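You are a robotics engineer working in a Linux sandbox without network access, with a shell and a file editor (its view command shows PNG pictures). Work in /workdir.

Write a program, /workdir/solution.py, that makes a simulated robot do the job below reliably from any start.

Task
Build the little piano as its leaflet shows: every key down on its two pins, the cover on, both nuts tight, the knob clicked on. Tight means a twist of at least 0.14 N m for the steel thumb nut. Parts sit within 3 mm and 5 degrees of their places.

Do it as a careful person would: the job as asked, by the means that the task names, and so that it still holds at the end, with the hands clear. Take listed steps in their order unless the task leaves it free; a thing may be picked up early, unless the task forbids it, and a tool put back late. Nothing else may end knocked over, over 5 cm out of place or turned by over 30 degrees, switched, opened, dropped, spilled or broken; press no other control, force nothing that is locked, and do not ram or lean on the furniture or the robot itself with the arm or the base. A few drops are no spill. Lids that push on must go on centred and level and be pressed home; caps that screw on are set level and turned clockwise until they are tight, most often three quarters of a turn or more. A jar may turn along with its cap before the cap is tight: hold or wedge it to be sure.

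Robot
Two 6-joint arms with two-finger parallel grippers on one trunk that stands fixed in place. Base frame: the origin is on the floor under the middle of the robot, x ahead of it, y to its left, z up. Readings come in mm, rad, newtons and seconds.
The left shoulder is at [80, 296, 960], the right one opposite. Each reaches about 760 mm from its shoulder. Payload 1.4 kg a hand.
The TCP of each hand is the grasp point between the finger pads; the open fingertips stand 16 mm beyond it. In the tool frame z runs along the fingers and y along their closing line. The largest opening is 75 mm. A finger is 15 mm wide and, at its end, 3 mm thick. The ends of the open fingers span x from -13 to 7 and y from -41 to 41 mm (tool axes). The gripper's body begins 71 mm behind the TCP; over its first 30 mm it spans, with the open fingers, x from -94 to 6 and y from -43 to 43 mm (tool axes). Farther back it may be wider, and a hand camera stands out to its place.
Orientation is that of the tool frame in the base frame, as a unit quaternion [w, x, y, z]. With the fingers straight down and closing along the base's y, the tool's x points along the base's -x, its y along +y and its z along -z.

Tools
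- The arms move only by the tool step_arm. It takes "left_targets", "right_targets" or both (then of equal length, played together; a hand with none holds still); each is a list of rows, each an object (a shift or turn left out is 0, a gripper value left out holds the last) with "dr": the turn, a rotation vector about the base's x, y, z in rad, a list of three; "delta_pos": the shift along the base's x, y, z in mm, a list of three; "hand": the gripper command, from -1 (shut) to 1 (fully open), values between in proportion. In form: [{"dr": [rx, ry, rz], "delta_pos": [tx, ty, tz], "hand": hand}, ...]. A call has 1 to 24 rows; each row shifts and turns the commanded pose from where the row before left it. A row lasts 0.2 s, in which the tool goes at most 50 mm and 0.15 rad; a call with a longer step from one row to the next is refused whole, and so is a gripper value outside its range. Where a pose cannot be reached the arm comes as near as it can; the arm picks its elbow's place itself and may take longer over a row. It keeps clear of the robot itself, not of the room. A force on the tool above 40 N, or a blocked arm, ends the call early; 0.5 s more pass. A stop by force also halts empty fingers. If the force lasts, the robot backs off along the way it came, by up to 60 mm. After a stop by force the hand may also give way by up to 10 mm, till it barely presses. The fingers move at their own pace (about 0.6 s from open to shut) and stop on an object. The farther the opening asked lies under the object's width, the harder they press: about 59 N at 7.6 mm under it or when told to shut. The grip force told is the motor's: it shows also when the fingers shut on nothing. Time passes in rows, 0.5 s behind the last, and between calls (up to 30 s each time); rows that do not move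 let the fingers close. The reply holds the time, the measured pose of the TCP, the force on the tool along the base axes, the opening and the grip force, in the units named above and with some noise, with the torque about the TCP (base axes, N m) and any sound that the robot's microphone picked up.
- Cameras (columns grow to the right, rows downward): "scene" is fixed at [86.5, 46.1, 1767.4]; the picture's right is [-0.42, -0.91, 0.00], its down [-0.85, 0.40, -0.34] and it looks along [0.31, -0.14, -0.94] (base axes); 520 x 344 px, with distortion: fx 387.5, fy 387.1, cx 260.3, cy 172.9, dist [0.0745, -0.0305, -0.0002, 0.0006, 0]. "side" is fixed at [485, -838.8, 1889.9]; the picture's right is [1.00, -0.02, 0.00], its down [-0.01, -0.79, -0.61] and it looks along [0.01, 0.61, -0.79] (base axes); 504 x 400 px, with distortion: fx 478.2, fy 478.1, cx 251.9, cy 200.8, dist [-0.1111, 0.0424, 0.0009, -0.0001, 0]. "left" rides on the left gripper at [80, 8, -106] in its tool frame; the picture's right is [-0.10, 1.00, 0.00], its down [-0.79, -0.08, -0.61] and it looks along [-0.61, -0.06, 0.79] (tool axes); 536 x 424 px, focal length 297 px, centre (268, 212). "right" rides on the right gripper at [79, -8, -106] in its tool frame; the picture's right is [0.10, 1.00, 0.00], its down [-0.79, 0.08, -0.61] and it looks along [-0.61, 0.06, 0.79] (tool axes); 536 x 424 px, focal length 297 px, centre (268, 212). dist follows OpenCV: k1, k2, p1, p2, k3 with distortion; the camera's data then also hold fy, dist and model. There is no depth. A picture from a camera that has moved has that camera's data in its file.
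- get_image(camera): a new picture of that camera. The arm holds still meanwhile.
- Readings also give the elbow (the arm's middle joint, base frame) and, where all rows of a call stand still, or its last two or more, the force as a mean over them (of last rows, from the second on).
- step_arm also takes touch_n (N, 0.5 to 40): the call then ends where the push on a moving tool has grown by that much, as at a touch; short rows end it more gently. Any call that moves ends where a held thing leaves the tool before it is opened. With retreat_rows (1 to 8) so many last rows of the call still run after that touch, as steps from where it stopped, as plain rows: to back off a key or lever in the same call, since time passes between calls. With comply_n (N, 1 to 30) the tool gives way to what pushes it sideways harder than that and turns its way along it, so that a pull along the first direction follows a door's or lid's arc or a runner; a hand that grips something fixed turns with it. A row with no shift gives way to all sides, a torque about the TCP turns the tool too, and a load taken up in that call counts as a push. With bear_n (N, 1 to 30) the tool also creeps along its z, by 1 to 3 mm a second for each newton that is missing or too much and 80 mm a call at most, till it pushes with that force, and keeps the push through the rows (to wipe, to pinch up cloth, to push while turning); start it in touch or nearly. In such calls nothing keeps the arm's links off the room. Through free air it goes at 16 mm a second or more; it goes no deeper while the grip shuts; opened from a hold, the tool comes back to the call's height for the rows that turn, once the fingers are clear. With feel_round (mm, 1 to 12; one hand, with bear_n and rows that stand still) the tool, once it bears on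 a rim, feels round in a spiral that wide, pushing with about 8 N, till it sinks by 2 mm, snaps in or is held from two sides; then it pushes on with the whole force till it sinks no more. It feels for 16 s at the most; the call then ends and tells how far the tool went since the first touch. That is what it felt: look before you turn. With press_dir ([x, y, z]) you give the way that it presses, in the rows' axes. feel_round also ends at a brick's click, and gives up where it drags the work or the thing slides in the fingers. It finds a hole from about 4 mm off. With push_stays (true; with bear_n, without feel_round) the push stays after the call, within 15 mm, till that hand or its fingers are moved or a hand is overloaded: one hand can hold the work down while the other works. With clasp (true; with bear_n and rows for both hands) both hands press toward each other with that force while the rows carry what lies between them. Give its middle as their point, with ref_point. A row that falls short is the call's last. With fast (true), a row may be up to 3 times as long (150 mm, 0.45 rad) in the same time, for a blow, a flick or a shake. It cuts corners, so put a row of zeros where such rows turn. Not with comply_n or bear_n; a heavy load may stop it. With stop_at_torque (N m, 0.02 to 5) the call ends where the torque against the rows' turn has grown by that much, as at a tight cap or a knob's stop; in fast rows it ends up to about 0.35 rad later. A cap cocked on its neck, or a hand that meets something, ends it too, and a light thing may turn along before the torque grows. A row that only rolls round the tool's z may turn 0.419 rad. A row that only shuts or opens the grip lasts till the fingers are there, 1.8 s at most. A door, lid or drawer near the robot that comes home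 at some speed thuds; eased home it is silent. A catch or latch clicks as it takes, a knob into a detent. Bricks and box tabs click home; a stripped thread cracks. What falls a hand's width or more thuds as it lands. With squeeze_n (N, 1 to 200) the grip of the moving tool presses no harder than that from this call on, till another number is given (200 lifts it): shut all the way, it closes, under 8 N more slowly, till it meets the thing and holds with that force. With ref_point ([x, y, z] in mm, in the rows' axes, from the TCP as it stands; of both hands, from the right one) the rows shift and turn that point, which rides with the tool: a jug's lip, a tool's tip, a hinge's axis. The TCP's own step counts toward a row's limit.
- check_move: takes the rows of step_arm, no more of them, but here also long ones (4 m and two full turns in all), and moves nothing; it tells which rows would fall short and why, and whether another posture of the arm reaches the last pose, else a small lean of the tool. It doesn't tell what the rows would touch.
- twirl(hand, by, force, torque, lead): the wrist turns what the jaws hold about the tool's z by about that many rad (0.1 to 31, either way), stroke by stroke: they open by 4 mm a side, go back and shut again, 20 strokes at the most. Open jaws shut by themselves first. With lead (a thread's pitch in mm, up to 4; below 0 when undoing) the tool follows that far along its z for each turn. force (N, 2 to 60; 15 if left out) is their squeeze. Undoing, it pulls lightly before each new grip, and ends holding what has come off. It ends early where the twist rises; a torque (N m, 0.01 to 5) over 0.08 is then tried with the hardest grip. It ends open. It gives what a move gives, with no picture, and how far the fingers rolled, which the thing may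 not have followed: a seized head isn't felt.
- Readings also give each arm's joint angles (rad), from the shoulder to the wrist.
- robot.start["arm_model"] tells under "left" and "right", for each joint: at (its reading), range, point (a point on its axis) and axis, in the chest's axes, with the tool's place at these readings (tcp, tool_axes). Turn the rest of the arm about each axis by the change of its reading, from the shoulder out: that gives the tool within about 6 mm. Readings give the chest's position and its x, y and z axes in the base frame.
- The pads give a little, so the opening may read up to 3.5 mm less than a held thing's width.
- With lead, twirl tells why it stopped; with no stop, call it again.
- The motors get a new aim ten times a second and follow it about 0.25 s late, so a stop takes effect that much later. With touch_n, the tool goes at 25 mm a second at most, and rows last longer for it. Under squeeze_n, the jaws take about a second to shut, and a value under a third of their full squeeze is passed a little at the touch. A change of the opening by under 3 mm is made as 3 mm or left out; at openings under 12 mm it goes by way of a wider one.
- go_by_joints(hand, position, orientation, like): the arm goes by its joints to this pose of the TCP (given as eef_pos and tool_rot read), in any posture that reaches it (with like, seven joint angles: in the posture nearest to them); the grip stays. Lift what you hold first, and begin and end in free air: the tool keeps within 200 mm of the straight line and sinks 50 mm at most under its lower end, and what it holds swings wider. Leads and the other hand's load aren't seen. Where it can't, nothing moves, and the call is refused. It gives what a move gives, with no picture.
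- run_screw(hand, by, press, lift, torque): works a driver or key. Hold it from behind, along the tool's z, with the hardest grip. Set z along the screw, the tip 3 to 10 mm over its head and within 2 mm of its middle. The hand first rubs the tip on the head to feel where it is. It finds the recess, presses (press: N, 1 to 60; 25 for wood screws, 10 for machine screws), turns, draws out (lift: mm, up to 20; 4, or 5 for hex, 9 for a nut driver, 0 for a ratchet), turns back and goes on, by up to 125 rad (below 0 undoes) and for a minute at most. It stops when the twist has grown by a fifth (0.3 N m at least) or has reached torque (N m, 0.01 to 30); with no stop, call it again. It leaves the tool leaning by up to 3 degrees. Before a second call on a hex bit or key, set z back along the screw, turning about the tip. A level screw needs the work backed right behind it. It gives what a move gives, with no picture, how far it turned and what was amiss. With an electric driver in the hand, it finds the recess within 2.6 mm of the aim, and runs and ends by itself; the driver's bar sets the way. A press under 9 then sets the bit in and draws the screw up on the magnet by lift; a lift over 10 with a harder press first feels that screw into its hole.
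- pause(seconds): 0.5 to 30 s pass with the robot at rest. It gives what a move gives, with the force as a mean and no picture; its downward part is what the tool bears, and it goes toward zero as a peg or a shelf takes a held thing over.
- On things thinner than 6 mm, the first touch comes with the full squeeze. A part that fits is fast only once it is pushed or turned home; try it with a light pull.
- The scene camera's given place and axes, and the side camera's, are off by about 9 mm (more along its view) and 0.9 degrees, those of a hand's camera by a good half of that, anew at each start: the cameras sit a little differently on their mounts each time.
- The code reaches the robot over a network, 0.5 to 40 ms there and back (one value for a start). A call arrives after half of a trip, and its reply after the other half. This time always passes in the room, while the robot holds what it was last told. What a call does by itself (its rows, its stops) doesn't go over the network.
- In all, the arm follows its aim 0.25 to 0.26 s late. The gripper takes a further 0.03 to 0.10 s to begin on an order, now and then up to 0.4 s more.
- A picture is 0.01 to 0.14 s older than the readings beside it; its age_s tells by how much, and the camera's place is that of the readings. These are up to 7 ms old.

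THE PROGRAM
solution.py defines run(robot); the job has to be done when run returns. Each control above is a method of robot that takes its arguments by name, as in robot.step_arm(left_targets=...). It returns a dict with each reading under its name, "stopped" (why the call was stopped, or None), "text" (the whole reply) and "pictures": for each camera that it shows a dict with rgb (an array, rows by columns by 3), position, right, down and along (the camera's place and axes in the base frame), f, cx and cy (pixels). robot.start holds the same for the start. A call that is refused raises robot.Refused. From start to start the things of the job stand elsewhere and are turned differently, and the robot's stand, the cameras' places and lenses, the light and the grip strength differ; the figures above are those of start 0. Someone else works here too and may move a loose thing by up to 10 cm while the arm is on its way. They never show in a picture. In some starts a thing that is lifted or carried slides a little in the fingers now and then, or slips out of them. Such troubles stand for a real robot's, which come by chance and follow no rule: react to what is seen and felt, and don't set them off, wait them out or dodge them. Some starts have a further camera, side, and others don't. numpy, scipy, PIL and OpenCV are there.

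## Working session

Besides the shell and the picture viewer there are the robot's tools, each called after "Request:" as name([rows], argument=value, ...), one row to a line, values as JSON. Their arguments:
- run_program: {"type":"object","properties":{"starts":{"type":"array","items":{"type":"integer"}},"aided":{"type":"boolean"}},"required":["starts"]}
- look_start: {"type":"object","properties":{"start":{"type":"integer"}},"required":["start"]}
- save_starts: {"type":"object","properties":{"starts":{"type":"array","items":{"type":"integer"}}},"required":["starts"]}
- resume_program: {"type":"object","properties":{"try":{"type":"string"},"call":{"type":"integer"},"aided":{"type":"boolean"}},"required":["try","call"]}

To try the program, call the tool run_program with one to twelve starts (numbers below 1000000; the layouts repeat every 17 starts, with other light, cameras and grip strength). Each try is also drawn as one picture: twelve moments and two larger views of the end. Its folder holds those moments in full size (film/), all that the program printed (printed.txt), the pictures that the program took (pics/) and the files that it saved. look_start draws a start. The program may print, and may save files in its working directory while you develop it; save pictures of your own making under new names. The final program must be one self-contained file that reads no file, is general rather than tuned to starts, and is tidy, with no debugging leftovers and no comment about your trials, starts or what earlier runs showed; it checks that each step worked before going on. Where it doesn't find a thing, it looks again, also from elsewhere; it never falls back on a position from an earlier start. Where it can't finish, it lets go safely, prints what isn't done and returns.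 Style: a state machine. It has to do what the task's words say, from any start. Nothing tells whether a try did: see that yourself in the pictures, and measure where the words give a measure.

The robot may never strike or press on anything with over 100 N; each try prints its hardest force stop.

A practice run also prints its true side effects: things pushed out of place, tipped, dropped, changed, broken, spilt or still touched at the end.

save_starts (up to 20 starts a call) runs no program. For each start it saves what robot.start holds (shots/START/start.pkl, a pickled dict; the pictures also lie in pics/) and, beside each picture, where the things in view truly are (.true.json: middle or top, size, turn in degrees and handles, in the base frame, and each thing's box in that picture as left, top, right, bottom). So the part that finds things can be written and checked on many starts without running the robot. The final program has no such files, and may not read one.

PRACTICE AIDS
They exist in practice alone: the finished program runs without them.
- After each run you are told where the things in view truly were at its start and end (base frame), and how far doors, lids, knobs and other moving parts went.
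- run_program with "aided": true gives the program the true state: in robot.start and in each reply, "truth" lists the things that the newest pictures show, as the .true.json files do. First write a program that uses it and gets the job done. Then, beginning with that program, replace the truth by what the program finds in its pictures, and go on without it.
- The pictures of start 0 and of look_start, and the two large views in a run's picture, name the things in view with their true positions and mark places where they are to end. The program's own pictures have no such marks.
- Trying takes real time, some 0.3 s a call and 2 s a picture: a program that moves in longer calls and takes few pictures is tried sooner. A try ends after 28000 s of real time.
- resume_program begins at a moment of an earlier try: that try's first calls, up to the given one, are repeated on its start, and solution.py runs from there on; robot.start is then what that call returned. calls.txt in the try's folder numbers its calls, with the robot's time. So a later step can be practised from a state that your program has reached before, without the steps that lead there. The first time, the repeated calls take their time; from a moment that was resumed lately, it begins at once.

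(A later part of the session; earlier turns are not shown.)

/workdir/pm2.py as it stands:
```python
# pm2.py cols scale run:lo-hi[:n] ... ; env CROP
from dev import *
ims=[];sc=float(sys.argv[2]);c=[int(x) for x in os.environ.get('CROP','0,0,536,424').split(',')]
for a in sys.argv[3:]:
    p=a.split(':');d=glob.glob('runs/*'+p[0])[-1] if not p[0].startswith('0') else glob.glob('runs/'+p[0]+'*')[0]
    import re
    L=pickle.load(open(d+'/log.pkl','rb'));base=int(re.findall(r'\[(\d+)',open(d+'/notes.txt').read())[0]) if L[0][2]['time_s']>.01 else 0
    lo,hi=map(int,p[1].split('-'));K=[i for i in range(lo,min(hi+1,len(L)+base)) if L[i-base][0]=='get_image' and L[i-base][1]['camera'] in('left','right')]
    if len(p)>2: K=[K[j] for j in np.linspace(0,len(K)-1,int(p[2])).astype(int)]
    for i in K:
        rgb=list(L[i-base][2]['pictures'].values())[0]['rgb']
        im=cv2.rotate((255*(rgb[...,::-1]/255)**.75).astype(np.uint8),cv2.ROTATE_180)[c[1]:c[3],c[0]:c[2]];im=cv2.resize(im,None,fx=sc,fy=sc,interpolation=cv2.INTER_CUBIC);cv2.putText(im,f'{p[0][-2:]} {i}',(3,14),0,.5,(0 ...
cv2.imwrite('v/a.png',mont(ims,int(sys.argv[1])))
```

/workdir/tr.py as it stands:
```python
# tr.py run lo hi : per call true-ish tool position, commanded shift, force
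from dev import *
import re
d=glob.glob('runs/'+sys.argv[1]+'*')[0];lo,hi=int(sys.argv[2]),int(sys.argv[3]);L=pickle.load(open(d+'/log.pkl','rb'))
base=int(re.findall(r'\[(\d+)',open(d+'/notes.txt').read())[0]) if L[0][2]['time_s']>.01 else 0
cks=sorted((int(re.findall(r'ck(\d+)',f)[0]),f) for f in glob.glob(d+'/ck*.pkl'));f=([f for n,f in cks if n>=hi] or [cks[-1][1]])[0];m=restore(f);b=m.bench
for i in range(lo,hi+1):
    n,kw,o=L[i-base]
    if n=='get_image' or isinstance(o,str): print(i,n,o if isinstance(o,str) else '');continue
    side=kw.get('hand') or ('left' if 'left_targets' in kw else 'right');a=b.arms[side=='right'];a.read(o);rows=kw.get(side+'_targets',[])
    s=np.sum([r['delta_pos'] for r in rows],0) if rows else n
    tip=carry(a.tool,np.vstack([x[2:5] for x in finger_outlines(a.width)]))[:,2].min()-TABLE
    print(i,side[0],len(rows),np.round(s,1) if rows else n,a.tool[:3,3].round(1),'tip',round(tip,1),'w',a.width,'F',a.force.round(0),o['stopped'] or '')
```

Request:
run_program(starts=[63,64,65,66,67,68,69,70,72,74,76,78])

```text
start 63: the program ran to its end; ended at 763 s after 432 calls; force stops 0; side effects: ky white3 is still touched; picture: runs/022_start63/film.png
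truly, at the start (base frame, mm): red piano case middle [548.0, 23.0, 766.0], turned 157.0 degrees; white piano key middle [504.0, -298.0, 746.0], turned -110.0 degrees; white piano key middle [318.0, -40.0, 746.0], turned -42.0 degrees; white piano key middle [591.0, -356.0, 746.0], turned 121.0 degrees; white piano key middle [367.0, 168.0, 746.0], turned 132.0 degrees; white piano key middle [416.0, -103.0, 746.0], turned -47.0 degrees; white piano key middle [533.0, -202.0, 746.0], turned 35.0 degrees; white piano key middle [289.0, 9.0, 746.0], turned -42.0 degrees; white piano key middle [364.0, -81.0, 746.0], turned -48.0 degrees; black piano key middle [406.0, 313.0, 750.0], turned -115.0 degrees; black piano key middle [380.0, 87.0, 750.0], turned -46.0 degrees; black piano key middle [215.0, 156.0, 750.0], turned -94.0 degrees; black piano key middle [330.0, 290.0, 750.0], turned 87.0 degrees; black piano key middle [224.0, 11.0, 750.0], turned -57.0 degrees; grey key cover middle [733.0, -163.0, 747.0], turned -33.0 degrees; steel thumb nut middle [379.0, -194.0, 747.0], turned -1.0 degrees
truly, at the end (base frame, mm): red piano case middle [455.0, 158.0, 766.0], turned 143.0 degrees; white piano key middle [504.0, -298.0, 746.0], turned -110.0 degrees; white piano key middle [318.0, -40.0, 746.0], turned -42.0 degrees; white piano key middle [591.0, -356.0, 746.0], turned 121.0 degrees; white piano key middle [408.0, 129.0, 807.0], turned 64.0 degrees; white piano key middle [416.0, -103.0, 746.0], turned -47.0 degrees; white piano key middle [533.0, -202.0, 746.0], turned 35.0 degrees; white piano key middle [289.0, 9.0, 746.0], turned -42.0 degrees; white piano key middle [364.0, -81.0, 746.0], turned -48.0 degrees; black piano key middle [406.0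, 313.0, 750.0], turned -115.0 degrees; black piano key middle [551.0, 176.0, 750.0], turned -127.0 degrees; black piano key middle [215.0, 156.0, 750.0], turned -94.0 degrees; black piano key middle [330.0, 290.0, 750.0], turned 87.0 degrees; black piano key middle [224.0, 11.0, 750.0], turned -57.0 degrees; grey key cover middle [733.0, -163.0, 747.0], turned -33.0 degrees; steel thumb nut middle [379.0, -194.0, 747.0], turned -1.0 degrees
[432 943s] END count 0 troubles 15

start 64: the program ran to its end; ended at 2392 s after 1514 calls; force stops 0; side effects: none; picture: runs/022_start64/film.png
truly, at the start (base frame, mm): red piano case middle [519.0, 120.0, 766.0], turned -135.0 degrees; white piano key middle [696.0, -253.0, 746.0], turned 84.0 degrees; white piano key middle [364.0, -4.0, 746.0], turned -32.0 degrees; white piano key middle [440.0, -195.0, 746.0], turned -133.0 degrees; white piano key middle [286.0, 16.0, 746.0], turned 127.0 degrees; white piano key middle [575.0, -58.0, 746.0], turned -46.0 degrees; white piano key middle [566.0, -282.0, 746.0], turned -96.0 degrees; white piano key middle [279.0, 252.0, 746.0], turned -151.0 degrees; white piano key middle [483.0, -56.0, 746.0], turned 131.0 degrees; black piano key middle [402.0, 297.0, 750.0], turned 145.0 degrees; black piano key middle [425.0, 248.0, 750.0], turned -47.0 degrees; black piano key middle [388.0, 375.0, 750.0], turned 1.0 degrees; black piano key middle [264.0, 99.0, 750.0], turned 69.0 degrees; black piano key middle [399.0, 168.0, 750.0], turned 145.0 degrees; grey key cover middle [724.0, -1.0, 747.0], turned 127.0 degrees; steel thumb nut middle [701.0, -103.0, 747.0], turned -17.0 degrees
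truly, at the end (base frame, mm): red piano case middle [403.0, 162.0, 766.0], turned -120.0 degrees; white piano key middle [405.0, 167.0, 760.0], turned -123.0 degrees; white piano key middle [426.0, 203.0, 760.0], turned -122.0 degrees; white piano key middle [373.0, 112.0, 760.0], turned -122.0 degrees; white piano key middle [436.0, 221.0, 760.0], turned -121.0 degrees; white piano key middle [394.0, 148.0, 760.0], turned -121.0 degrees; white piano key middle [383.0, 130.0, 760.0], turned -122.0 degrees; white piano key middle [415.0, 185.0, 760.0], turned -122.0 degrees; white piano key middle [362.0, 94.0, 760.0], turned -121.0 degrees; black piano key middle [405.0, 130.0, 764.0], turned -122.0 degrees; black piano key middle [447.0, 202.0, 764.0], turned -122.0 degrees; black piano key middle [436.0, 184.0, 764.0], turned -122.0 degrees; black piano key middle [394.0, 111.0, 764.0], turned -122.0 degrees; black piano key middle [415.0, 148.0, 764.0], turned -122.0 degrees; grey key cover middle [436.0, 136.0, 774.0], turned -121.0 degrees; steel thumb nut middle [484.0, 218.0, 788.0], turned 70.0 degrees
[1514 3753s] END count 17 troubles 0

start 65: the program ran to its end; ended at 2784 s after 1828 calls; force stops 0; side effects: none; picture: runs/022_start65/film.png
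truly, at the start (base frame, mm): red piano case middle [537.0, 55.0, 766.0], turned -48.0 degrees; white piano key middle [641.0, -266.0, 746.0], turned -132.0 degrees; white piano key middle [293.0, 198.0, 746.0], turned -131.0 degrees; white piano key middle [401.0, -159.0, 746.0], turned -137.0 degrees; white piano key middle [299.0, 78.0, 746.0], turned -44.0 degrees; white piano key middle [433.0, -62.0, 746.0], turned -46.0 degrees; white piano key middle [492.0, -119.0, 746.0], turned -48.0 degrees; white piano key middle [349.0, 31.0, 746.0], turned -26.0 degrees; white piano key middle [400.0, -26.0, 746.0], turned -38.0 degrees; black piano key middle [245.0, 78.0, 750.0], turned -53.0 degrees; black piano key middle [602.0, 172.0, 750.0], turned -146.0 degrees; black piano key middle [382.0, 315.0, 750.0], turned 134.0 degrees; black piano key middle [449.0, 275.0, 750.0], turned 140.0 degrees; black piano key middle [227.0, 174.0, 750.0], turned -157.0 degrees; grey key cover middle [773.0, -126.0, 747.0], turned -64.0 degrees; steel thumb nut middle [502.0, -244.0, 747.0], turned -153.0 degrees
truly, at the end (base frame, mm): red piano case middle [385.0, 18.0, 766.0], turned -91.0 degrees; white piano key middle [385.0, 21.0, 760.0], turned -89.0 degrees; white piano key middle [385.0, 63.0, 760.0], turned -90.0 degrees; white piano key middle [385.0, 42.0, 760.0], turned -90.0 degrees; white piano key middle [386.0, 84.0, 760.0], turned -90.0 degrees; white piano key middle [384.0, -21.0, 760.0], turned -89.0 degrees; white piano key middle [384.0, 0.0, 760.0], turned -89.0 degrees; white piano key middle [384.0, -42.0, 760.0], turned -90.0 degrees; white piano key middle [383.0, -63.0, 760.0], turned -90.0 degrees; black piano key middle [403.0,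 10.0, 764.0], turned -89.0 degrees; black piano key middle [404.0, 74.0, 764.0], turned -90.0 degrees; black piano key middle [404.0, 52.0, 764.0], turned -89.0 degrees; black piano key middle [403.0, -11.0, 764.0], turned -89.0 degrees; black piano key middle [402.0, -32.0, 764.0], turned -89.0 degrees; grey key cover middle [428.0, 10.0, 774.0], turned -91.0 degrees; steel thumb nut middle [429.0, 107.0, 788.0], turned -76.0 degrees
[1828 4536s] END count 17 troubles 0

start 66: the program ran to its end; ended at 2418 s after 1578 calls; force stops 0; side effects: none; picture: runs/022_start66/film.png
truly, at the start (base frame, mm): red piano case middle [514.0, 104.0, 766.0], turned -56.0 degrees; white piano key middle [397.0, -109.0, 746.0], turned -39.0 degrees; white piano key middle [302.0, 20.0, 746.0], turned -42.0 degrees; white piano key middle [532.0, -123.0, 746.0], turned -27.0 degrees; white piano key middle [203.0, 65.0, 746.0], turned -39.0 degrees; white piano key middle [346.0, -86.0, 746.0], turned -35.0 degrees; white piano key middle [442.0, -131.0, 746.0], turned -41.0 degrees; white piano key middle [231.0, 23.0, 746.0], turned -51.0 degrees; white piano key middle [332.0, -20.0, 746.0], turned -42.0 degrees; black piano key middle [262.0, 310.0, 750.0], turned 28.0 degrees; black piano key middle [401.0, 341.0, 750.0], turned 47.0 degrees; black piano key middle [297.0, 148.0, 750.0], turned -112.0 degrees; black piano key middle [374.0, 79.0, 750.0], turned 50.0 degrees; black piano key middle [197.0, 174.0, 750.0], turned -53.0 degrees; grey key cover middle [685.0, -95.0, 747.0], turned 131.0 degrees; steel thumb nut middle [561.0, -261.0, 747.0], turned -151.0 degrees
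truly, at the end (base frame, mm): red piano case middle [377.0, 62.0, 766.0], turned -100.0 degrees; white piano key middle [388.0, 126.0, 760.0], turned -98.0 degrees; white piano key middle [384.0, 105.0, 760.0], turned -98.0 degrees; white piano key middle [381.0, 84.0, 760.0], turned -98.0 degrees; white piano key middle [377.0, 64.0, 760.0], turned -98.0 degrees; white piano key middle [373.0, 43.0, 760.0], turned -98.0 degrees; white piano key middle [370.0, 23.0, 760.0], turned -98.0 degrees; white piano key middle [366.0, 2.0, 760.0], turned -99.0 degrees; white piano key middle [362.0, -18.0, 760.0], turned -99.0 degrees; black piano key middle [386.0, 10.0, 764.0], turned -98.0 degrees; black piano key middle [390.0, 30.0, 764.0], turned -98.0 degrees; black piano key middle [401.0, 92.0, 764.0], turned -98.0 degrees; black piano key middle [394.0, 51.0, 764.0], turned -99.0 degrees; black piano key middle [404.0, 113.0, 764.0], turned -99.0 degrees; grey key cover middle [418.0, 48.0, 774.0], turned -100.0 degrees; steel thumb nut middle [400.0, -47.0, 788.0], turned -172.0 degrees
[1578 3841s] END count 17 troubles 0

start 67: the program ran to its end; ended at 2189 s after 1427 calls; force stops 0; side effects: none; picture: runs/022_start67/film.png
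truly, at the start (base frame, mm): red piano case middle [480.0, -371.0, 766.0], turned -88.0 degrees; white piano key middle [373.0, -670.0, 746.0], turned 91.0 degrees; white piano key middle [279.0, -303.0, 746.0], turned -82.0 degrees; white piano key middle [215.0, -651.0, 746.0], turned 100.0 degrees; white piano key middle [274.0, -190.0, 746.0], turned -98.0 degrees; white piano key middle [250.0, -421.0, 746.0], turned -90.0 degrees; white piano key middle [250.0, -525.0, 746.0], turned -90.0 degrees; white piano key middle [289.0, -246.0, 746.0], turned 77.0 degrees; white piano key middle [319.0, -367.0, 746.0], turned -92.0 degrees; black piano key middle [519.0, -168.0, 750.0], turned -105.0 degrees; black piano key middle [442.0, -189.0, 750.0], turned 8.0 degrees; black piano key middle [551.0, -96.0, 750.0], turned 64.0 degrees; black piano key middle [257.0, -35.0, 750.0], turned -122.0 degrees; black piano key middle [272.0, -132.0, 750.0], turned -94.0 degrees; grey key cover middle [415.0, -600.0, 747.0], turned 0.0 degrees; steel thumb nut middle [235.0, -591.0, 747.0], turned 52.0 degrees
truly, at the end (base frame, mm): red piano case middle [429.0, -319.0, 766.0], turned -89.0 degrees; white piano key middle [427.0, -252.0, 760.0], turned -88.0 degrees; white piano key middle [430.0, -358.0, 760.0], turned -88.0 degrees; white piano key middle [428.0, -295.0, 760.0], turned -88.0 degrees; white piano key middle [429.0, -316.0, 760.0], turned -88.0 degrees; white piano key middle [429.0, -337.0, 760.0], turned -87.0 degrees; white piano key middle [428.0, -274.0, 760.0], turned -88.0 degrees; white piano key middle [430.0, -379.0, 760.0], turned -87.0 degrees; white piano key middle [431.0, -400.0, 760.0], turned -88.0 degrees; black piano key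 middle [445.0, -262.0, 764.0], turned -88.0 degrees; black piano key middle [446.0, -284.0, 764.0], turned -88.0 degrees; black piano key middle [448.0, -326.0, 764.0], turned -87.0 degrees; black piano key middle [449.0, -368.0, 764.0], turned -87.0 degrees; black piano key middle [448.0, -347.0, 764.0], turned -88.0 degrees; grey key cover middle [472.0, -324.0, 774.0], turned -88.0 degrees; steel thumb nut middle [469.0, -229.0, 788.0], turned 148.0 degrees
[1427 3768s] END count 17 troubles 0

start 68: the program ran to its end; ended at 2841 s after 1392 calls; force stops 1, the hardest at 40 N; side effects: none; picture: runs/022_start68/film.png
truly, at the start (base frame, mm): red piano case middle [548.0, 106.0, 766.0], turned -46.0 degrees; white piano key middle [655.0, -247.0, 746.0], turned -32.0 degrees; white piano key middle [362.0, 8.0, 746.0], turned -46.0 degrees; white piano key middle [450.0, -24.0, 746.0], turned -43.0 degrees; white piano key middle [273.0, 53.0, 746.0], turned -48.0 degrees; white piano key middle [632.0, -36.0, 746.0], turned 126.0 degrees; white piano key middle [766.0, -120.0, 746.0], turned -74.0 degrees; white piano key middle [322.0, 30.0, 746.0], turned -52.0 degrees; white piano key middle [388.0, -32.0, 746.0], turned -45.0 degrees; black piano key middle [469.0, 240.0, 750.0], turned -44.0 degrees; black piano key middle [239.0, 271.0, 750.0], turned -55.0 degrees; black piano key middle [197.0, 113.0, 750.0], turned 42.0 degrees; black piano key middle [333.0, 317.0, 750.0], turned 157.0 degrees; black piano key middle [498.0, -52.0, 750.0], turned -75.0 degrees; grey key cover middle [621.0, -140.0, 747.0], turned 48.0 degrees; steel thumb nut middle [521.0, -104.0, 747.0], turned -130.0 degrees
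truly, at the end (base frame, mm): red piano case middle [548.0, 106.0, 766.0], turned -47.0 degrees; white piano key middle [555.0, 105.0, 768.0], turned 134.0 degrees; white piano key middle [517.0, 138.0, 760.0], turned -46.0 degrees; white piano key middle [474.0, -15.0, 746.0], turned 141.0 degrees; white piano key middle [501.0, 154.0, 760.0], turned -47.0 degrees; white piano key middle [408.0, 58.0, 748.0], turned 35.0 degrees; white piano key middle [398.0, 60.0, 762.0], turned -68.0 degrees; white piano key middle [530.0, 123.0, 760.0], turned -46.0 degrees; white piano key middle [541.0, 24.0, 764.0], turned 31.0 degrees; black piano key middle [467.0, 246.0, 745.0], turned 119.0 degrees; black piano key middle [239.0, 271.0, 750.0], turned -55.0 degrees; black piano key middle [197.0, 113.0, 750.0], turned 42.0 degrees; black piano key middle [403.0, 247.0, 745.0], turned 142.0 degrees; black piano key middle [495.0, 137.0, 771.0], turned 159.0 degrees; grey key cover middle [621.0, -140.0, 747.0], turned 48.0 degrees; steel thumb nut middle [521.0, -104.0, 747.0], turned -130.0 degrees
[1392 3709s] END count 8 troubles 7
Traceback (most recent call last):
  File "solution.py", line 2540, in run
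    try: main(REC)
         ~~~~^^^^^
  File "solution.py", line 2624, in main
    try: m.run(m.state)
         ~~~~~^^^^^^^^^
  File "solution.py", line 2276, in run
    state = getattr(self, state.name.lower())()
  File "solution.py", line 2618, in choose2
    return choose(m)
  File "solution.py", line 2549, in g
    if before: before(self,*a,**k)
               ~~~~~~^^^^^^^^^^^^^
  File "solution.py", line 2567, in <lambda>
    _wrap(Assembly,'choose',planned,lambda m:keep(m,State.CHOOSE))
                                             ~~~~^^^^^^^^^^^^^^^^
  File "solution.py", line 2559, in keep
    if _N in DROP and time.time()-REC.t0>3600: raise RuntimeError('time')
                                               ^^^^^^^^^^^^^^^^^^^^^^^^^^
RuntimeError: time

start 69: the program ran to its end; ended at 2052 s after 1083 calls; force stops 0; side effects: none; picture: runs/022_start69/film.png
truly, at the start (base frame, mm): red piano case middle [508.0, -53.0, 766.0], turned -89.0 degrees; white piano key middle [400.0, -234.0, 746.0], turned 98.0 degrees; white piano key middle [362.0, 50.0, 746.0], turned -91.0 degrees; white piano key middle [331.0, -349.0, 746.0], turned -136.0 degrees; white piano key middle [350.0, 142.0, 746.0], turned -93.0 degrees; white piano key middle [361.0, -101.0, 746.0], turned -89.0 degrees; white piano key middle [278.0, -218.0, 746.0], turned -165.0 degrees; white piano key middle [362.0, 100.0, 746.0], turned -88.0 degrees; white piano key middle [358.0, -9.0, 746.0], turned -82.0 degrees; black piano key middle [552.0, 212.0, 750.0], turned -170.0 degrees; black piano key middle [618.0, 152.0, 750.0], turned 175.0 degrees; black piano key middle [464.0, 224.0, 750.0], turned 12.0 degrees; black piano key middle [496.0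, 313.0, 750.0], turned 93.0 degrees; black piano key middle [350.0, 213.0, 750.0], turned -25.0 degrees; grey key cover middle [575.0, -310.0, 747.0], turned -54.0 degrees; steel thumb nut middle [273.0, 79.0, 747.0], turned -95.0 degrees
truly, at the end (base frame, mm): red piano case middle [396.0, -69.0, 766.0], turned -76.0 degrees; white piano key middle [400.0, -234.0, 746.0], turned 98.0 degrees; white piano key middle [427.0, 177.0, 746.0], turned -131.0 degrees; white piano key middle [331.0, -349.0, 746.0], turned -136.0 degrees; white piano key middle [350.0, 142.0, 746.0], turned -93.0 degrees; white piano key middle [286.0, -85.0, 746.0], turned 10.0 degrees; white piano key middle [278.0, -218.0, 746.0], turned -165.0 degrees; white piano key middle [362.0, 100.0, 746.0], turned -88.0 degrees; white piano key middle [406.0, -276.0, 746.0], turned -100.0 degrees; black piano key middle [552.0, 212.0, 750.0], turned -170.0 degrees; black piano key middle [618.0, 152.0, 750.0], turned 175.0 degrees; black piano key middle [464.0, 224.0, 750.0], turned 12.0 degrees; black piano key middle [496.0, 313.0, 750.0], turned 93.0 degrees; black piano key middle [350.0, 213.0, 750.0], turned -25.0 degrees; grey key cover middle [565.0, -177.0, 747.0], turned -156.0 degrees; steel thumb nut middle [415.0, 27.0, 788.0], turned -7.0 degrees
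Stopped because the nut does not get tight on the cover. Not done: nut, knob
[1083 2581s] END count 15 troubles 6

start 70: the program ran to its end; ended at 1930 s after 1382 calls; force stops 0; side effects: none; picture: runs/022_start70/film.png
truly, at the start (base frame, mm): red piano case middle [463.0, -182.0, 766.0], turned -83.0 degrees; white piano key middle [241.0, -312.0, 746.0], turned -90.0 degrees; white piano key middle [281.0, -156.0, 746.0], turned -87.0 degrees; white piano key middle [266.0, -545.0, 746.0], turned 7.0 degrees; white piano key middle [284.0, -48.0, 746.0], turned -103.0 degrees; white piano key middle [231.0, -264.0, 746.0], turned -80.0 degrees; white piano key middle [351.0, -406.0, 746.0], turned 168.0 degrees; white piano key middle [264.0, -105.0, 746.0], turned -83.0 degrees; white piano key middle [259.0, -203.0, 746.0], turned -87.0 degrees; black piano key middle [171.0, -150.0, 750.0], turned 3.0 degrees; black piano key middle [616.0, -10.0, 750.0], turned 121.0 degrees; black piano key middle [403.0, 15.0, 750.0], turned -168.0 degrees; black piano key middle [375.0, 122.0, 750.0], turned -66.0 degrees; black piano key middle [292.0, 4.0, 750.0], turned -93.0 degrees; grey key cover middle [501.0, -443.0, 747.0], turned -81.0 degrees; steel thumb nut middle [197.0, -513.0, 747.0], turned 158.0 degrees
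truly, at the end (base frame, mm): red piano case middle [463.0, -182.0, 766.0], turned -83.0 degrees; white piano key middle [462.0, -177.0, 760.0], turned -85.0 degrees; white piano key middle [467.0, -220.0, 760.0], turned -84.0 degrees; white piano key middle [469.0, -241.0, 760.0], turned -84.0 degrees; white piano key middle [454.0, -116.0, 760.0], turned -84.0 degrees; white piano key middle [464.0, -198.0, 760.0], turned -85.0 degrees; white piano key middle [457.0, -136.0, 760.0], turned -84.0 degrees; white piano key middle [459.0, -157.0, 760.0], turned -85.0 degrees; white piano key middle [471.0, -262.0, 760.0], turned -83.0 degrees; black piano key middle [173.0, -116.0, 750.0], turned -2.0 degrees; black piano key middle [481.0, -186.0, 764.0], turned -85.0 degrees; black piano key middle [484.0, -207.0, 764.0], turned -86.0 degrees; black piano key middle [475.0, -124.0, 764.0], turned -83.0 degrees; black piano key middle [476.0, -145.0, 764.0], turned -85.0 degrees; grey key cover middle [501.0, -443.0, 747.0], turned -81.0 degrees; steel thumb nut middle [197.0, -513.0, 747.0], turned 158.0 degrees
[1382 2274s] END count 12 troubles 12

start 72: the program ran to its end; ended at 2388 s after 1543 calls; force stops 0; side effects: none; picture: runs/022_start72/film.png
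truly, at the start (base frame, mm): red piano case middle [519.0, 86.0, 766.0], turned -49.0 degrees; white piano key middle [476.0, -126.0, 746.0], turned -40.0 degrees; white piano key middle [374.0, 8.0, 746.0], turned -45.0 degrees; white piano key middle [661.0, -2.0, 746.0], turned -37.0 degrees; white piano key middle [249.0, 80.0, 746.0], turned -37.0 degrees; white piano key middle [446.0, -59.0, 746.0], turned -51.0 degrees; white piano key middle [557.0, -170.0, 746.0], turned 134.0 degrees; white piano key middle [310.0, 48.0, 746.0], turned -61.0 degrees; white piano key middle [391.0, -38.0, 746.0], turned -47.0 degrees; black piano key middle [393.0, 180.0, 750.0], turned -39.0 degrees; black piano key middle [360.0, 229.0, 750.0], turned -28.0 degrees; black piano key middle [507.0, 294.0, 750.0], turned -61.0 degrees; black piano key middle [350.0, 343.0, 750.0], turned 90.0 degrees; black piano key middle [245.0, 223.0, 750.0], turned -101.0 degrees; grey key cover middle [716.0, -219.0, 747.0], turned 176.0 degrees; steel thumb nut middle [724.0, -38.0, 747.0], turned 152.0 degrees
truly, at the end (base frame, mm): red piano case middle [377.0, 25.0, 766.0], turned -94.0 degrees; white piano key middle [377.0, 27.0, 760.0], turned -92.0 degrees; white piano key middle [380.0, 69.0, 760.0], turned -92.0 degrees; white piano key middle [372.0, -36.0, 760.0], turned -93.0 degrees; white piano key middle [381.0, 91.0, 760.0], turned -94.0 degrees; white piano key middle [375.0, 6.0, 760.0], turned -92.0 degrees; white piano key middle [374.0, -15.0, 760.0], turned -92.0 degrees; white piano key middle [378.0, 47.0, 760.0], turned -92.0 degrees; white piano key middle [371.0, -56.0, 760.0], turned -93.0 degrees; black piano key middle [394.0, 16.0, 764.0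], turned -93.0 degrees; black piano key middle [398.0, 79.0, 764.0], turned -93.0 degrees; black piano key middle [397.0, 57.0, 764.0], turned -92.0 degrees; black piano key middle [393.0, -5.0, 764.0], turned -92.0 degrees; black piano key middle [391.0, -26.0, 764.0], turned -92.0 degrees; grey key cover middle [418.0, 14.0, 774.0], turned -95.0 degrees; steel thumb nut middle [412.0, -81.0, 788.0], turned 32.0 degrees
[1543 4136s] END count 17 troubles 0

start 74: the program ran to its end; ended at 1445 s after 688 calls; force stops 0; side effects: ky white4 on the floor; ky white7 on the floor; picture: runs/022_start74/film.png
truly, at the start (base frame, mm): red piano case middle [559.0, -14.0, 766.0], turned -47.0 degrees; white piano key middle [656.0, -147.0, 746.0], turned -65.0 degrees; white piano key middle [449.0, -121.0, 746.0], turned -47.0 degrees; white piano key middle [574.0, -272.0, 746.0], turned -46.0 degrees; white piano key middle [329.0, -37.0, 746.0], turned -41.0 degrees; white piano key middle [468.0, -168.0, 746.0], turned -46.0 degrees; white piano key middle [523.0, -252.0, 746.0], turned 134.0 degrees; white piano key middle [371.0, -53.0, 746.0], turned -42.0 degrees; white piano key middle [519.0, -185.0, 746.0], turned 131.0 degrees; black piano key middle [441.0, 87.0, 750.0], turned -42.0 degrees; black piano key middle [453.0, 172.0, 750.0], turned 158.0 degrees; black piano key middle [324.0, 184.0, 750.0], turned 50.0 degrees; black piano key middle [430.0, 229.0, 750.0], turned -42.0 degrees; black piano key middle [305.0, 22.0, 750.0], turned -80.0 degrees; grey key cover middle [770.0, -165.0, 747.0], turned -132.0 degrees; steel thumb nut middle [616.0, -325.0, 747.0], turned 86.0 degrees
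truly, at the end (base frame, mm): red piano case middle [409.0, -146.0, 766.0], turned -72.0 degrees; white piano key middle [656.0, -147.0, 746.0], turned -65.0 degrees; white piano key middle [394.0, -102.0, 760.0], turned -73.0 degrees; white piano key middle [427.0, -131.0, 774.0], turned 123.0 degrees; white piano key middle [387.0, -82.0, 760.0], turned -72.0 degrees; white piano key middle [190.0, -396.0, 6.0], turned -123.0 degrees; white piano key middle [523.0, -252.0, 746.0], turned 134.0 degrees; white piano key middle [354.0, 13.0, 746.0], turned -82.0 degrees; white piano key middle [539.0, -365.0, 6.0], turned 143.0 degrees; black piano key middle [441.0, 87.0, 750.0], turned -42.0 degrees; black piano key middle [453.0, 172.0, 750.0], turned 158.0 degrees; black piano key middle [324.0, 184.0, 750.0], turned 50.0 degrees; black piano key middle [430.0, 229.0, 750.0], turned -42.0 degrees; black piano key middle [304.0, 25.0, 750.0], turned -80.0 degrees; grey key cover middle [770.0, -165.0, 747.0], turned -132.0 degrees; steel thumb nut middle [616.0, -325.0, 747.0], turned 86.0 degrees
Stopped because the white key E/B slipped out of the fingers. Not done: white key E/B, white key C/F, white key D/G/A, white key D/G/A, white key E/B, top white key, black key, black key, black key, black key, black key, cover, nut, nut, knob
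[688 1777s] END count 2 troubles 11

start 76: the program ran to its end; ended at 2868 s after 1888 calls; force stops 3, the hardest at 43 N; side effects: none; picture: runs/022_start76/film.png
truly, at the start (base frame, mm): red piano case middle [524.0, -9.0, 766.0], turned 135.0 degrees; white piano key middle [361.0, -181.0, 746.0], turned -135.0 degrees; white piano key middle [308.0, -29.0, 746.0], turned -38.0 degrees; white piano key middle [505.0, -230.0, 746.0], turned 156.0 degrees; white piano key middle [237.0, 35.0, 746.0], turned -46.0 degrees; white piano key middle [597.0, -258.0, 746.0], turned -38.0 degrees; white piano key middle [457.0, -156.0, 746.0], turned -41.0 degrees; white piano key middle [275.0, 7.0, 746.0], turned -49.0 degrees; white piano key middle [383.0, -94.0, 746.0], turned 5.0 degrees; black piano key middle [347.0, 119.0, 750.0], turned -48.0 degrees; black piano key middle [533.0, 152.0, 750.0], turned 82.0 degrees; black piano key middle [299.0, 239.0, 750.0], turned -32.0 degrees; black piano key middle [375.0, 325.0, 750.0], turned -104.0 degrees; black piano key middle [202.0, 193.0, 750.0], turned 24.0 degrees; grey key cover middle [681.0, -270.0, 747.0], turned -135.0 degrees; steel thumb nut middle [673.0, -188.0, 747.0], turned 0.0 degrees
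truly, at the end (base frame, mm): red piano case middle [474.0, -118.0, 766.0], turned 117.0 degrees; white piano key middle [478.0, -121.0, 760.0], turned 116.0 degrees; white piano key middle [468.0, -102.0, 760.0], turned 116.0 degrees; white piano key middle [487.0, -140.0, 760.0], turned 116.0 degrees; white piano key middle [506.0, -177.0, 760.0], turned 116.0 degrees; white piano key middle [459.0, -83.0, 760.0], turned 116.0 degrees; white piano key middle [497.0, -159.0, 760.0], turned 116.0 degrees; white piano key middle [449.0, -64.0, 760.0], turned 117.0 degrees; white piano key middle [440.0, -46.0, 760.0], turned 116.0 degrees; black piano key middle [485.0, -176.0, 764.0], turned 115.0 degrees; black piano key middle [456.0, -120.0, 764.0], turned 116.0 degrees; black piano key middle [475.0, -157.0, 764.0], turned 115.0 degrees; black piano key middle [447.0, -101.0, 764.0], turned 116.0 degrees; black piano key middle [437.0, -82.0, 764.0], turned 115.0 degrees; grey key cover middle [434.0, -130.0, 774.0], turned 117.0 degrees; steel thumb nut middle [477.0, -216.0, 788.0], turned 26.0 degrees
[1888 4397s] END count 17 troubles 0

start 78: the program ran to its end; ended at 2312 s after 1456 calls; force stops 0; side effects: none; picture: runs/022_start78/film.png
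truly, at the start (base frame, mm): red piano case middle [592.0, -64.0, 766.0], turned -37.0 degrees; white piano key middle [504.0, -222.0, 746.0], turned -41.0 degrees; white piano key middle [402.0, -99.0, 746.0], turned -44.0 degrees; white piano key middle [766.0, -248.0, 746.0], turned -47.0 degrees; white piano key middle [332.0, -20.0, 746.0], turned -46.0 degrees; white piano key middle [466.0, -161.0, 746.0], turned -47.0 degrees; white piano key middle [564.0, -270.0, 746.0], turned -35.0 degrees; white piano key middle [373.0, -50.0, 746.0], turned -53.0 degrees; white piano key middle [402.0, -154.0, 746.0], turned -46.0 degrees; black piano key middle [661.0, 58.0, 750.0], turned -134.0 degrees; black piano key middle [323.0, 119.0, 750.0], turned -56.0 degrees; black piano key middle [480.0, 178.0, 750.0], turned 135.0 degrees; black piano key middle [449.0, 251.0, 750.0], turned -18.0 degrees; black piano key middle [476.0, 54.0, 750.0], turned 151.0 degrees; grey key cover middle [712.0, -217.0, 747.0], turned 45.0 degrees; steel thumb nut middle [677.0, -329.0, 747.0], turned 123.0 degrees
truly, at the end (base frame, mm): red piano case middle [429.0, -23.0, 766.0], turned -83.0 degrees; white piano key middle [420.0, 42.0, 760.0], turned -82.0 degrees; white piano key middle [434.0, -63.0, 760.0], turned -81.0 degrees; white piano key middle [436.0, -83.0, 760.0], turned -81.0 degrees; white piano key middle [428.0, -21.0, 760.0], turned -81.0 degrees; white piano key middle [423.0, 21.0, 760.0], turned -82.0 degrees; white piano key middle [431.0, -42.0, 760.0], turned -80.0 degrees; white piano key middle [426.0, 0.0, 760.0], turned -81.0 degrees; white piano key middle [439.0, -104.0, 760.0], turned -82.0 degrees; black piano key middle [451.0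, -49.0, 764.0], turned -80.0 degrees; black piano key middle [440.0, 34.0, 764.0], turned -81.0 degrees; black piano key middle [443.0, 13.0, 764.0], turned -80.0 degrees; black piano key middle [454.0, -70.0, 764.0], turned -80.0 degrees; black piano key middle [448.0, -29.0, 764.0], turned -81.0 degrees; grey key cover middle [471.0, -25.0, 774.0], turned -83.0 degrees; steel thumb nut middle [677.0, -329.0, 747.0], turned 123.0 degrees
Stopped because the nut does not get tight on the cover. Not done: nut, nut, knob
[1456 4130s] END count 14 troubles 2
```

```bash
cd /workdir; for s in 63 70 78; do echo "== $s"; grep -E "TROUBLE|FETCH|MOVE_CASE|stopped|survey|wrench|screw|measure" runs/022_start$s/notes.txt | cut -c1-140 | head -24; done
```

```text
== 63
[90 384s] survey True [] 17
[243 671s] MOVE_CASE [542.  22.] 157 to [382. 122.] 127 R at [97. 92. 43.] yaw -90 tilt 24
[376 825s] TROUBLE MOUNT 0 the fingers did not get down beside the white key C/F
[398 862s] TROUBLE SET_DOWN 0 the case is not where it was
[408 902s] TROUBLE PUT_BACK 0 the left arm was stopped on its way
[410 905s] TROUBLE PUT_BACK 0 the left arm was stopped on its way
[412 908s] TROUBLE PUT_BACK 0 the left arm was stopped on its way
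[414 912s] TROUBLE PUT_BACK 0 the left arm was stopped on its way
[416 915s] TROUBLE PUT_BACK 0 the left arm was stopped on its way
[418 919s] TROUBLE PUT_BACK 0 the left arm was stopped on its way
[420 922s] TROUBLE PUT_BACK 0 the left arm was stopped on its way
[422 926s] TROUBLE PUT_BACK 0 the left arm was stopped on its way
[424 929s] TROUBLE PUT_BACK 0 the left arm was stopped on its way
[426 932s] TROUBLE PUT_BACK 0 the left arm was stopped on its way
[428 936s] TROUBLE PUT_BACK 0 the left arm was stopped on its way
[430 939s] TROUBLE PUT_BACK 0 the left arm was stopped on its way
[432 943s] TROUBLE PUT_BACK 0 the left arm was stopped on its way
== 70
[116 600s] survey True [] 17
[411 993s] TROUBLE MOUNT 4 the grip on the white key D/G/A is 0 mm wide
[414 997s] TROUBLE MOUNT 4 the white key D/G/A is not where it was
[420 1015s] survey True [] 17
[1079 2036s] TROUBLE FERRY 12 the grip on the black key is 38 mm wide
[1104 2062s] TROUBLE FERRY 12 the grip on the black key is 38 mm wide
[1132 2090s] TROUBLE FERRY 12 the grip on the black key is 38 mm wide
[1135 2095s] TROUBLE FERRY 12 the black key does not lie as planned
[1231 2158s] TROUBLE FERRY 12 the fingers did not get down beside the black key
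[1260 2184s] TROUBLE FERRY 12 the grip on the black key is 37 mm wide
[1356 2244s] TROUBLE FERRY 12 the fingers did not get down beside the black key
[1357 2245s] TROUBLE CHOOSE 12 the black key is out of reach
[1357 2245s] survey True [] 17
[1358 2247s] FETCH black key [ 158. -135.] 1 R at [  4. -63.  17.] yaw 96 tilt 50 [-1. 45.  0.]
[1376 2269s] TROUBLE SURVEY 12 the right arm was stopped on its way
[1378 2271s] TROUBLE SURVEY 12 the right arm was stopped on its way
[1380 2273s] TROUBLE SURVEY 12 the right arm was stopped on its way
[1381 2274s]   stopped: step_arm stopped in row 1 (right hand): the arm was blocked (arm near the robot's body); the commanded pose is now t
[1382 2274s] TROUBLE FINISH 12 the right arm was stopped on its way
== 78
[84 384s] survey True [] 17
[409 883s] FETCH white key E/B [ 758. -248.] -47 R at [ 10. -89.  18.] yaw 117 tilt 51 [-71.  36.   0.]
[440 939s] survey True [] 17
[1008 1975s] MOVE_CASE [602. -79.] -39 to [422. -19.] -84 R at [-104.   83.   43.] yaw 90 tilt 35
[1095 2387s]   measure 1.56
[1162 2459s]   stopped: step_arm stopped in row 7 (left hand): the held thing left the tool; the commanded pose is now the measured one
[1163 2460s] TROUBLE TIGHTEN 14 the nut slipped out of the fingers
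[1171 2476s] survey True [] 17
[1452 4121s]   screw False 
[1454 4123s]   measure 1.57
[1454 4123s] TROUBLE TIGHTEN 14 the nut does not get tight on the cover
```

```bash
cd /workdir && for s in 64 65 66 67 72 76; do echo "== $s"; grep -E "TROUBLE|FETCH|stopped|survey|snap" runs/022_start$s/notes.txt | cut -c1-130 | head -16; done
```

```text
== 64
[119 574s] survey True [] 17
[1264 2880s]   stopped: step_arm stopped in row 22 (left hand): the torque grew by the amount asked; the commanded pose is now the
[1443 3558s]   stopped: step_arm stopped in row 22 (left hand): the torque grew by the amount asked; the commanded pose is now the
[1510 3746s]   snap True snap
== 65
[90 515s] survey True [] 17
[668 1359s] TROUBLE FERRY 10 the fingers did not get down beside the black key
[974 1966s] TROUBLE MOVE_CASE 13 the fingers did not get down beside the case
[1003 2250s] FETCH cover [ 774. -123.] -64 R at [  0. -16.  20.] yaw -25 tilt 57 [-61. -51.   0.]
[1049 2316s] survey True [] 17
[1050 2317s] FETCH cover [ 771. -126.] -64 R at [  0. -16.  20.] yaw -24 tilt 57 [-61. -51.   0.]
[1091 2367s] survey True [] 17
[1092 2368s] FETCH cover [ 768. -129.] -64 R at [-80. -15.  20.] yaw -174 tilt 57 [-80.   0.   0.]
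[1134 2413s] survey True [] 17
[1135 2415s] FETCH cover [ 758. -123.] -58 R at [-55.  19.  20.] yaw 179 tilt 57 [-78. -17.   0.]
[1164 2452s] survey True [] 17
[1207 2499s] FETCH cover [ 709. -137.] -39 R at [-3. 21. 22.] yaw -27 tilt 51 [-69. -41.   0.]
[1236 2536s] survey True [] 17
[1278 2585s] TROUBLE MOUNT 13 the cover is not where it was
[1285 2604s] survey True [] 17
[1311 2639s] TROUBLE SET_DOWN 13 the seat of the cover is out of reach in this grip
== 66
[97 408s] survey True [] 17
[253 635s] TROUBLE FERRY 3 the white key C/F is not where it was
[262 672s] survey True [] 17
[297 730s] FETCH white key C/F [144.  89.] -46 L at [-3.  2. 23.] yaw 34 tilt 20 [80.  0.  0.]
[326 783s] survey True [] 17
[611 1142s] TROUBLE FERRY 6 the fingers did not get down beside the white key E/B
[1337 2902s]   stopped: step_arm stopped in row 24 (left hand): the torque grew by the amount asked; the commanded pose is now the
[1357 2981s]   stopped: step_arm stopped in row 5 (left hand): the torque grew by the amount asked; the commanded pose is now the 
[1421 3183s]   stopped: step_arm stopped in row 17 (right hand): the torque grew by the amount asked; the commanded pose is now th
[1504 3661s]   stopped: step_arm stopped in row 17 (right hand): the torque grew by the amount asked; the commanded pose is now th
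[1574 3833s]   snap True snap
== 67
[100 529s] survey True [] 17
[452 1014s] TROUBLE FERRY 5 the white key D/G/A is not where it was
[456 1029s] survey True [] 17
[1188 2617s]   stopped: step_arm stopped in row 4 (right hand): the torque grew by the amount asked; the commanded pose is now the
[1224 2870s]   stopped: step_arm stopped in row 23 (right hand): the torque grew by the amount asked; the commanded pose is now th
[1353 3576s]   stopped: step_arm stopped in row 22 (right hand): the torque grew by the amount asked; the commanded pose is now th
[1423 3761s]   snap True snap
== 72
[87 400s] survey True [] 17
[144 486s] TROUBLE MOUNT 1 the white key D/G/A is not where it was
[150 506s] survey True [] 17
[1158 2786s]   stopped: step_arm stopped in row 19 (left hand): the torque grew by the amount asked; the commanded pose is now the
[1210 3097s]   stopped: step_arm stopped in row 12 (left hand): the torque grew by the amount asked; the commanded pose is now the
[1230 3177s] FETCH nut [722. -40.] 0 R at [  4. -19.  15.] yaw -69 tilt 57 [-40.  69.   0.]
[1262 3234s] survey True [] 17
[1263 3236s] FETCH nut [692.  28.] 0 R at [  8. -16.  16.] yaw -43 tilt 57 [-54.  59.   0.]
[1291 3283s] survey True [] 17
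[1476 3949s]   stopped: step_arm stopped in row 18 (right hand): the torque grew by the amount asked; the commanded pose is now th
[1539 4128s]   snap True snap
== 76
[91 420s] survey True [] 17
[186 497s] TROUBLE FERRY 0 the fingers did not get down beside the white key C/F
[461 921s]   stopped: step_arm stopped in row 1 (right hand): the force on the tool passed its limit at 40 N (the readings are fro
[466 929s]   stopped: step_arm stopped in row 2 (right hand): the force on the tool passed its limit at 40 N (the readings are fro
[471 936s] TROUBLE LIFT_OFF 3 the fingers did not get down beside the white key C/F
[479 976s]   stopped: step_arm stopped in row 11 (right hand): the force on the tool passed its limit at 43 N (the readings are fr
[915 1724s] TROUBLE SET_DOWN 9 the case is not where it was
[1307 2613s] TROUBLE MOUNT 13 the fingers did not get down beside the cover
[1367 2704s] TROUBLE FERRY 14 the nut does not lie as planned
[1526 3352s]   stopped: step_arm stopped in row 21 (right hand): the torque grew by the amount asked; the commanded pose is now th
[1548 3421s] FETCH nut [ 704. -116.] 0 R at [ 0. 17. 17.] yaw 75 tilt 51 [-25. -76.   0.]
[1576 3457s] survey True [] 17
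[1725 4103s]   stopped: step_arm stopped in row 22 (right hand): the torque grew by the amount asked; the commanded pose is now th
[1785 4217s] TROUBLE MOUNT 16 the knob is not where it was
[1793 4234s] survey True [] 17
[1883 4389s]   snap True snap
```

```bash
cd /workdir && cut -c1-140 runs/022_start63/notes.txt | sed -n 1,45p | grep -v "== ck" | head -36; python tr.py 022_start63 393 411 | cut -c1-150; python pm2.py 4 0.9 022_start63:355-408:8
```

```text
[24 64s] calibrated True left [ 0.3  0.3 -0.5  3.5  1.1 -1.2]
[47 113s] calibrated True right [-0.1  0.  -0.9  3.2  1.3 -1.3]
[90 384s] survey True [] 17
[91 427s] FERRY white key C/F [358. 172.] 132 L at [ -3. -38.  20.] yaw -90 tilt 24 [228.  83.]
[107 458s]   grasp w 13.2 off [-0.3 -0.1 -0.5]
[109 461s]    held [-0.1  0.2 -0.1 -0.1  0.1 -0. ] 13.2 case 4
[113 478s]    held = 13.2 - 3
[203 567s]   laid
[204 589s] FERRY black key [374.  87.] -46 L at [  0. -40.  20.] yaw 90 tilt 12 [536. 163.]
[220 618s]   grasp w 9.2 off [-0.7  0.2  0.2]
[222 621s]    held [ 0.4  0.2 -0.1 -0.4  0.1 -0.4] 9.2 case 3
[225 633s]    held = 9.2 case 2
[242 654s]   laid
[243 671s] MOVE_CASE [542.  22.] 157 to [382. 122.] 127 R at [97. 92. 43.] yaw -90 tilt 24
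[262 704s]   grasp w 22.7 off [ 0.6 -0.6 -0. ]
[278 748s]   case [386. 117.] 128
[279 749s] MOUNT white key C/F [227.  83.] -60 L at [ -3. -38.  20.] yaw -90 tilt 24 
[376 825s] TROUBLE MOUNT 0 the fingers did not get down beside the white key C/F
[377 826s] MOUNT white key C/F [227.  83.] -60 L at [ -3. -37.  19.] yaw -90 tilt 35 
[392 841s]   grasp w 13.4 off [ 0.6  0.1 -0.3]
[394 844s]    held [-0.2  0.5  0.2 -0.1  0.   0.2] 13.4 - 3
[398 862s]    held = 13.4 - 0
[398 862s] TROUBLE SET_DOWN 0 the case is not where it was
[408 902s] TROUBLE PUT_BACK 0 the left arm was stopped on its way
[410 905s] TROUBLE PUT_BACK 0 the left arm was stopped on its way
[412 908s] TROUBLE PUT_BACK 0 the left arm was stopped on its way
[414 912s] TROUBLE PUT_BACK 0 the left arm was stopped on its way
[416 915s] TROUBLE PUT_BACK 0 the left arm was stopped on its way
[418 919s] TROUBLE PUT_BACK 0 the left arm was stopped on its way
[420 922s] TROUBLE PUT_BACK 0 the left arm was stopped on its way
[422 926s] TROUBLE PUT_BACK 0 the left arm was stopped on its way
[424 929s] TROUBLE PUT_BACK 0 the left arm was stopped on its way
[426 932s] TROUBLE PUT_BACK 0 the left arm was stopped on its way
[428 936s] TROUBLE PUT_BACK 0 the left arm was stopped on its way
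[430 939s] TROUBLE PUT_BACK 0 the left arm was stopped on its way
[432 943s] TROUBLE PUT_BACK 0 the left arm was stopped on its way
393 l 7 [ 0.7  0.1 28.3] [224.9  88.3 783. ] tip 28.7 w 13.4 F [-0.  0. -2.] 
394 get_image 
395 l 24 [81.1 26.7 17.7] [294.7 111.7 805.2] tip 51.9 w 13.4 F [-3.  0.  1.] 
396 l 24 [121.6 -50.7  16.8] [426.5  62.6 819.9] tip 65.6 w 13.4 F [-0.  1. -0.] 
397 l 4 [0. 0. 0.] [426.5  62.6 819.9] tip 65.6 w 13.4 F [-0.  0. -0.] 
398 get_image 
399 l 24 [-203.4  469.6  168.6] [225.4 513.3 985.3] tip 230.8 w 13.4 F [2. 1. 2.] 
400 l 11 [-41.7   6.4  10.9] [184.7 519.  997.9] tip 243.6 w 13.4 F [1. 1. 0.] 
401 r 17 [-105.8 -112.     0.6] [ 185.3 -518.5  997.5] tip 243.2 w 36.5 F [ 0. -1.  0.] 
402 get_image 
403 l 17 [ 105.3 -114.    -1.3] [284.1 410.5 998. ] tip 243.7 w 13.4 F [-0.  0. -0.] 
404 r 24 [262.6 403.2 -64.1] [ 442.6 -131.1  934.7] tip 179.0 w 36.5 F [-6. -2. -1.] 
405 r 16 [-103.1  216.7  -47.9] [344.8  81.  885.5] tip 131.5 w 36.5 F [ 0. -0.  0.] 
406 get_image 
407 l 24 [  77.  -347.2 -210.2] [393.9 133.3 821.3] tip 66.9 w 13.4 F [-1.  2. -0.] 
408 r 0 pause [341.9  78.8 885.1] tip 131.4 w 36.5 F [-1. -1.  0.] 
409 l 16 [  57.3 -135.1  -34.7] [393.6 132.4 819.5] tip 65.0 w 13.4 F [-0.  2. -0.] 
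410 r 0 pause [341.9  78.8 885.1] tip 131.4 w 36.5 F [-0. -1.  1.] 
411 l 19 [  92.9 -146.4  -34.2] [394.  130.4 818.1] tip 63.6 w 13.4 F [-3.  3. -1.] 
```

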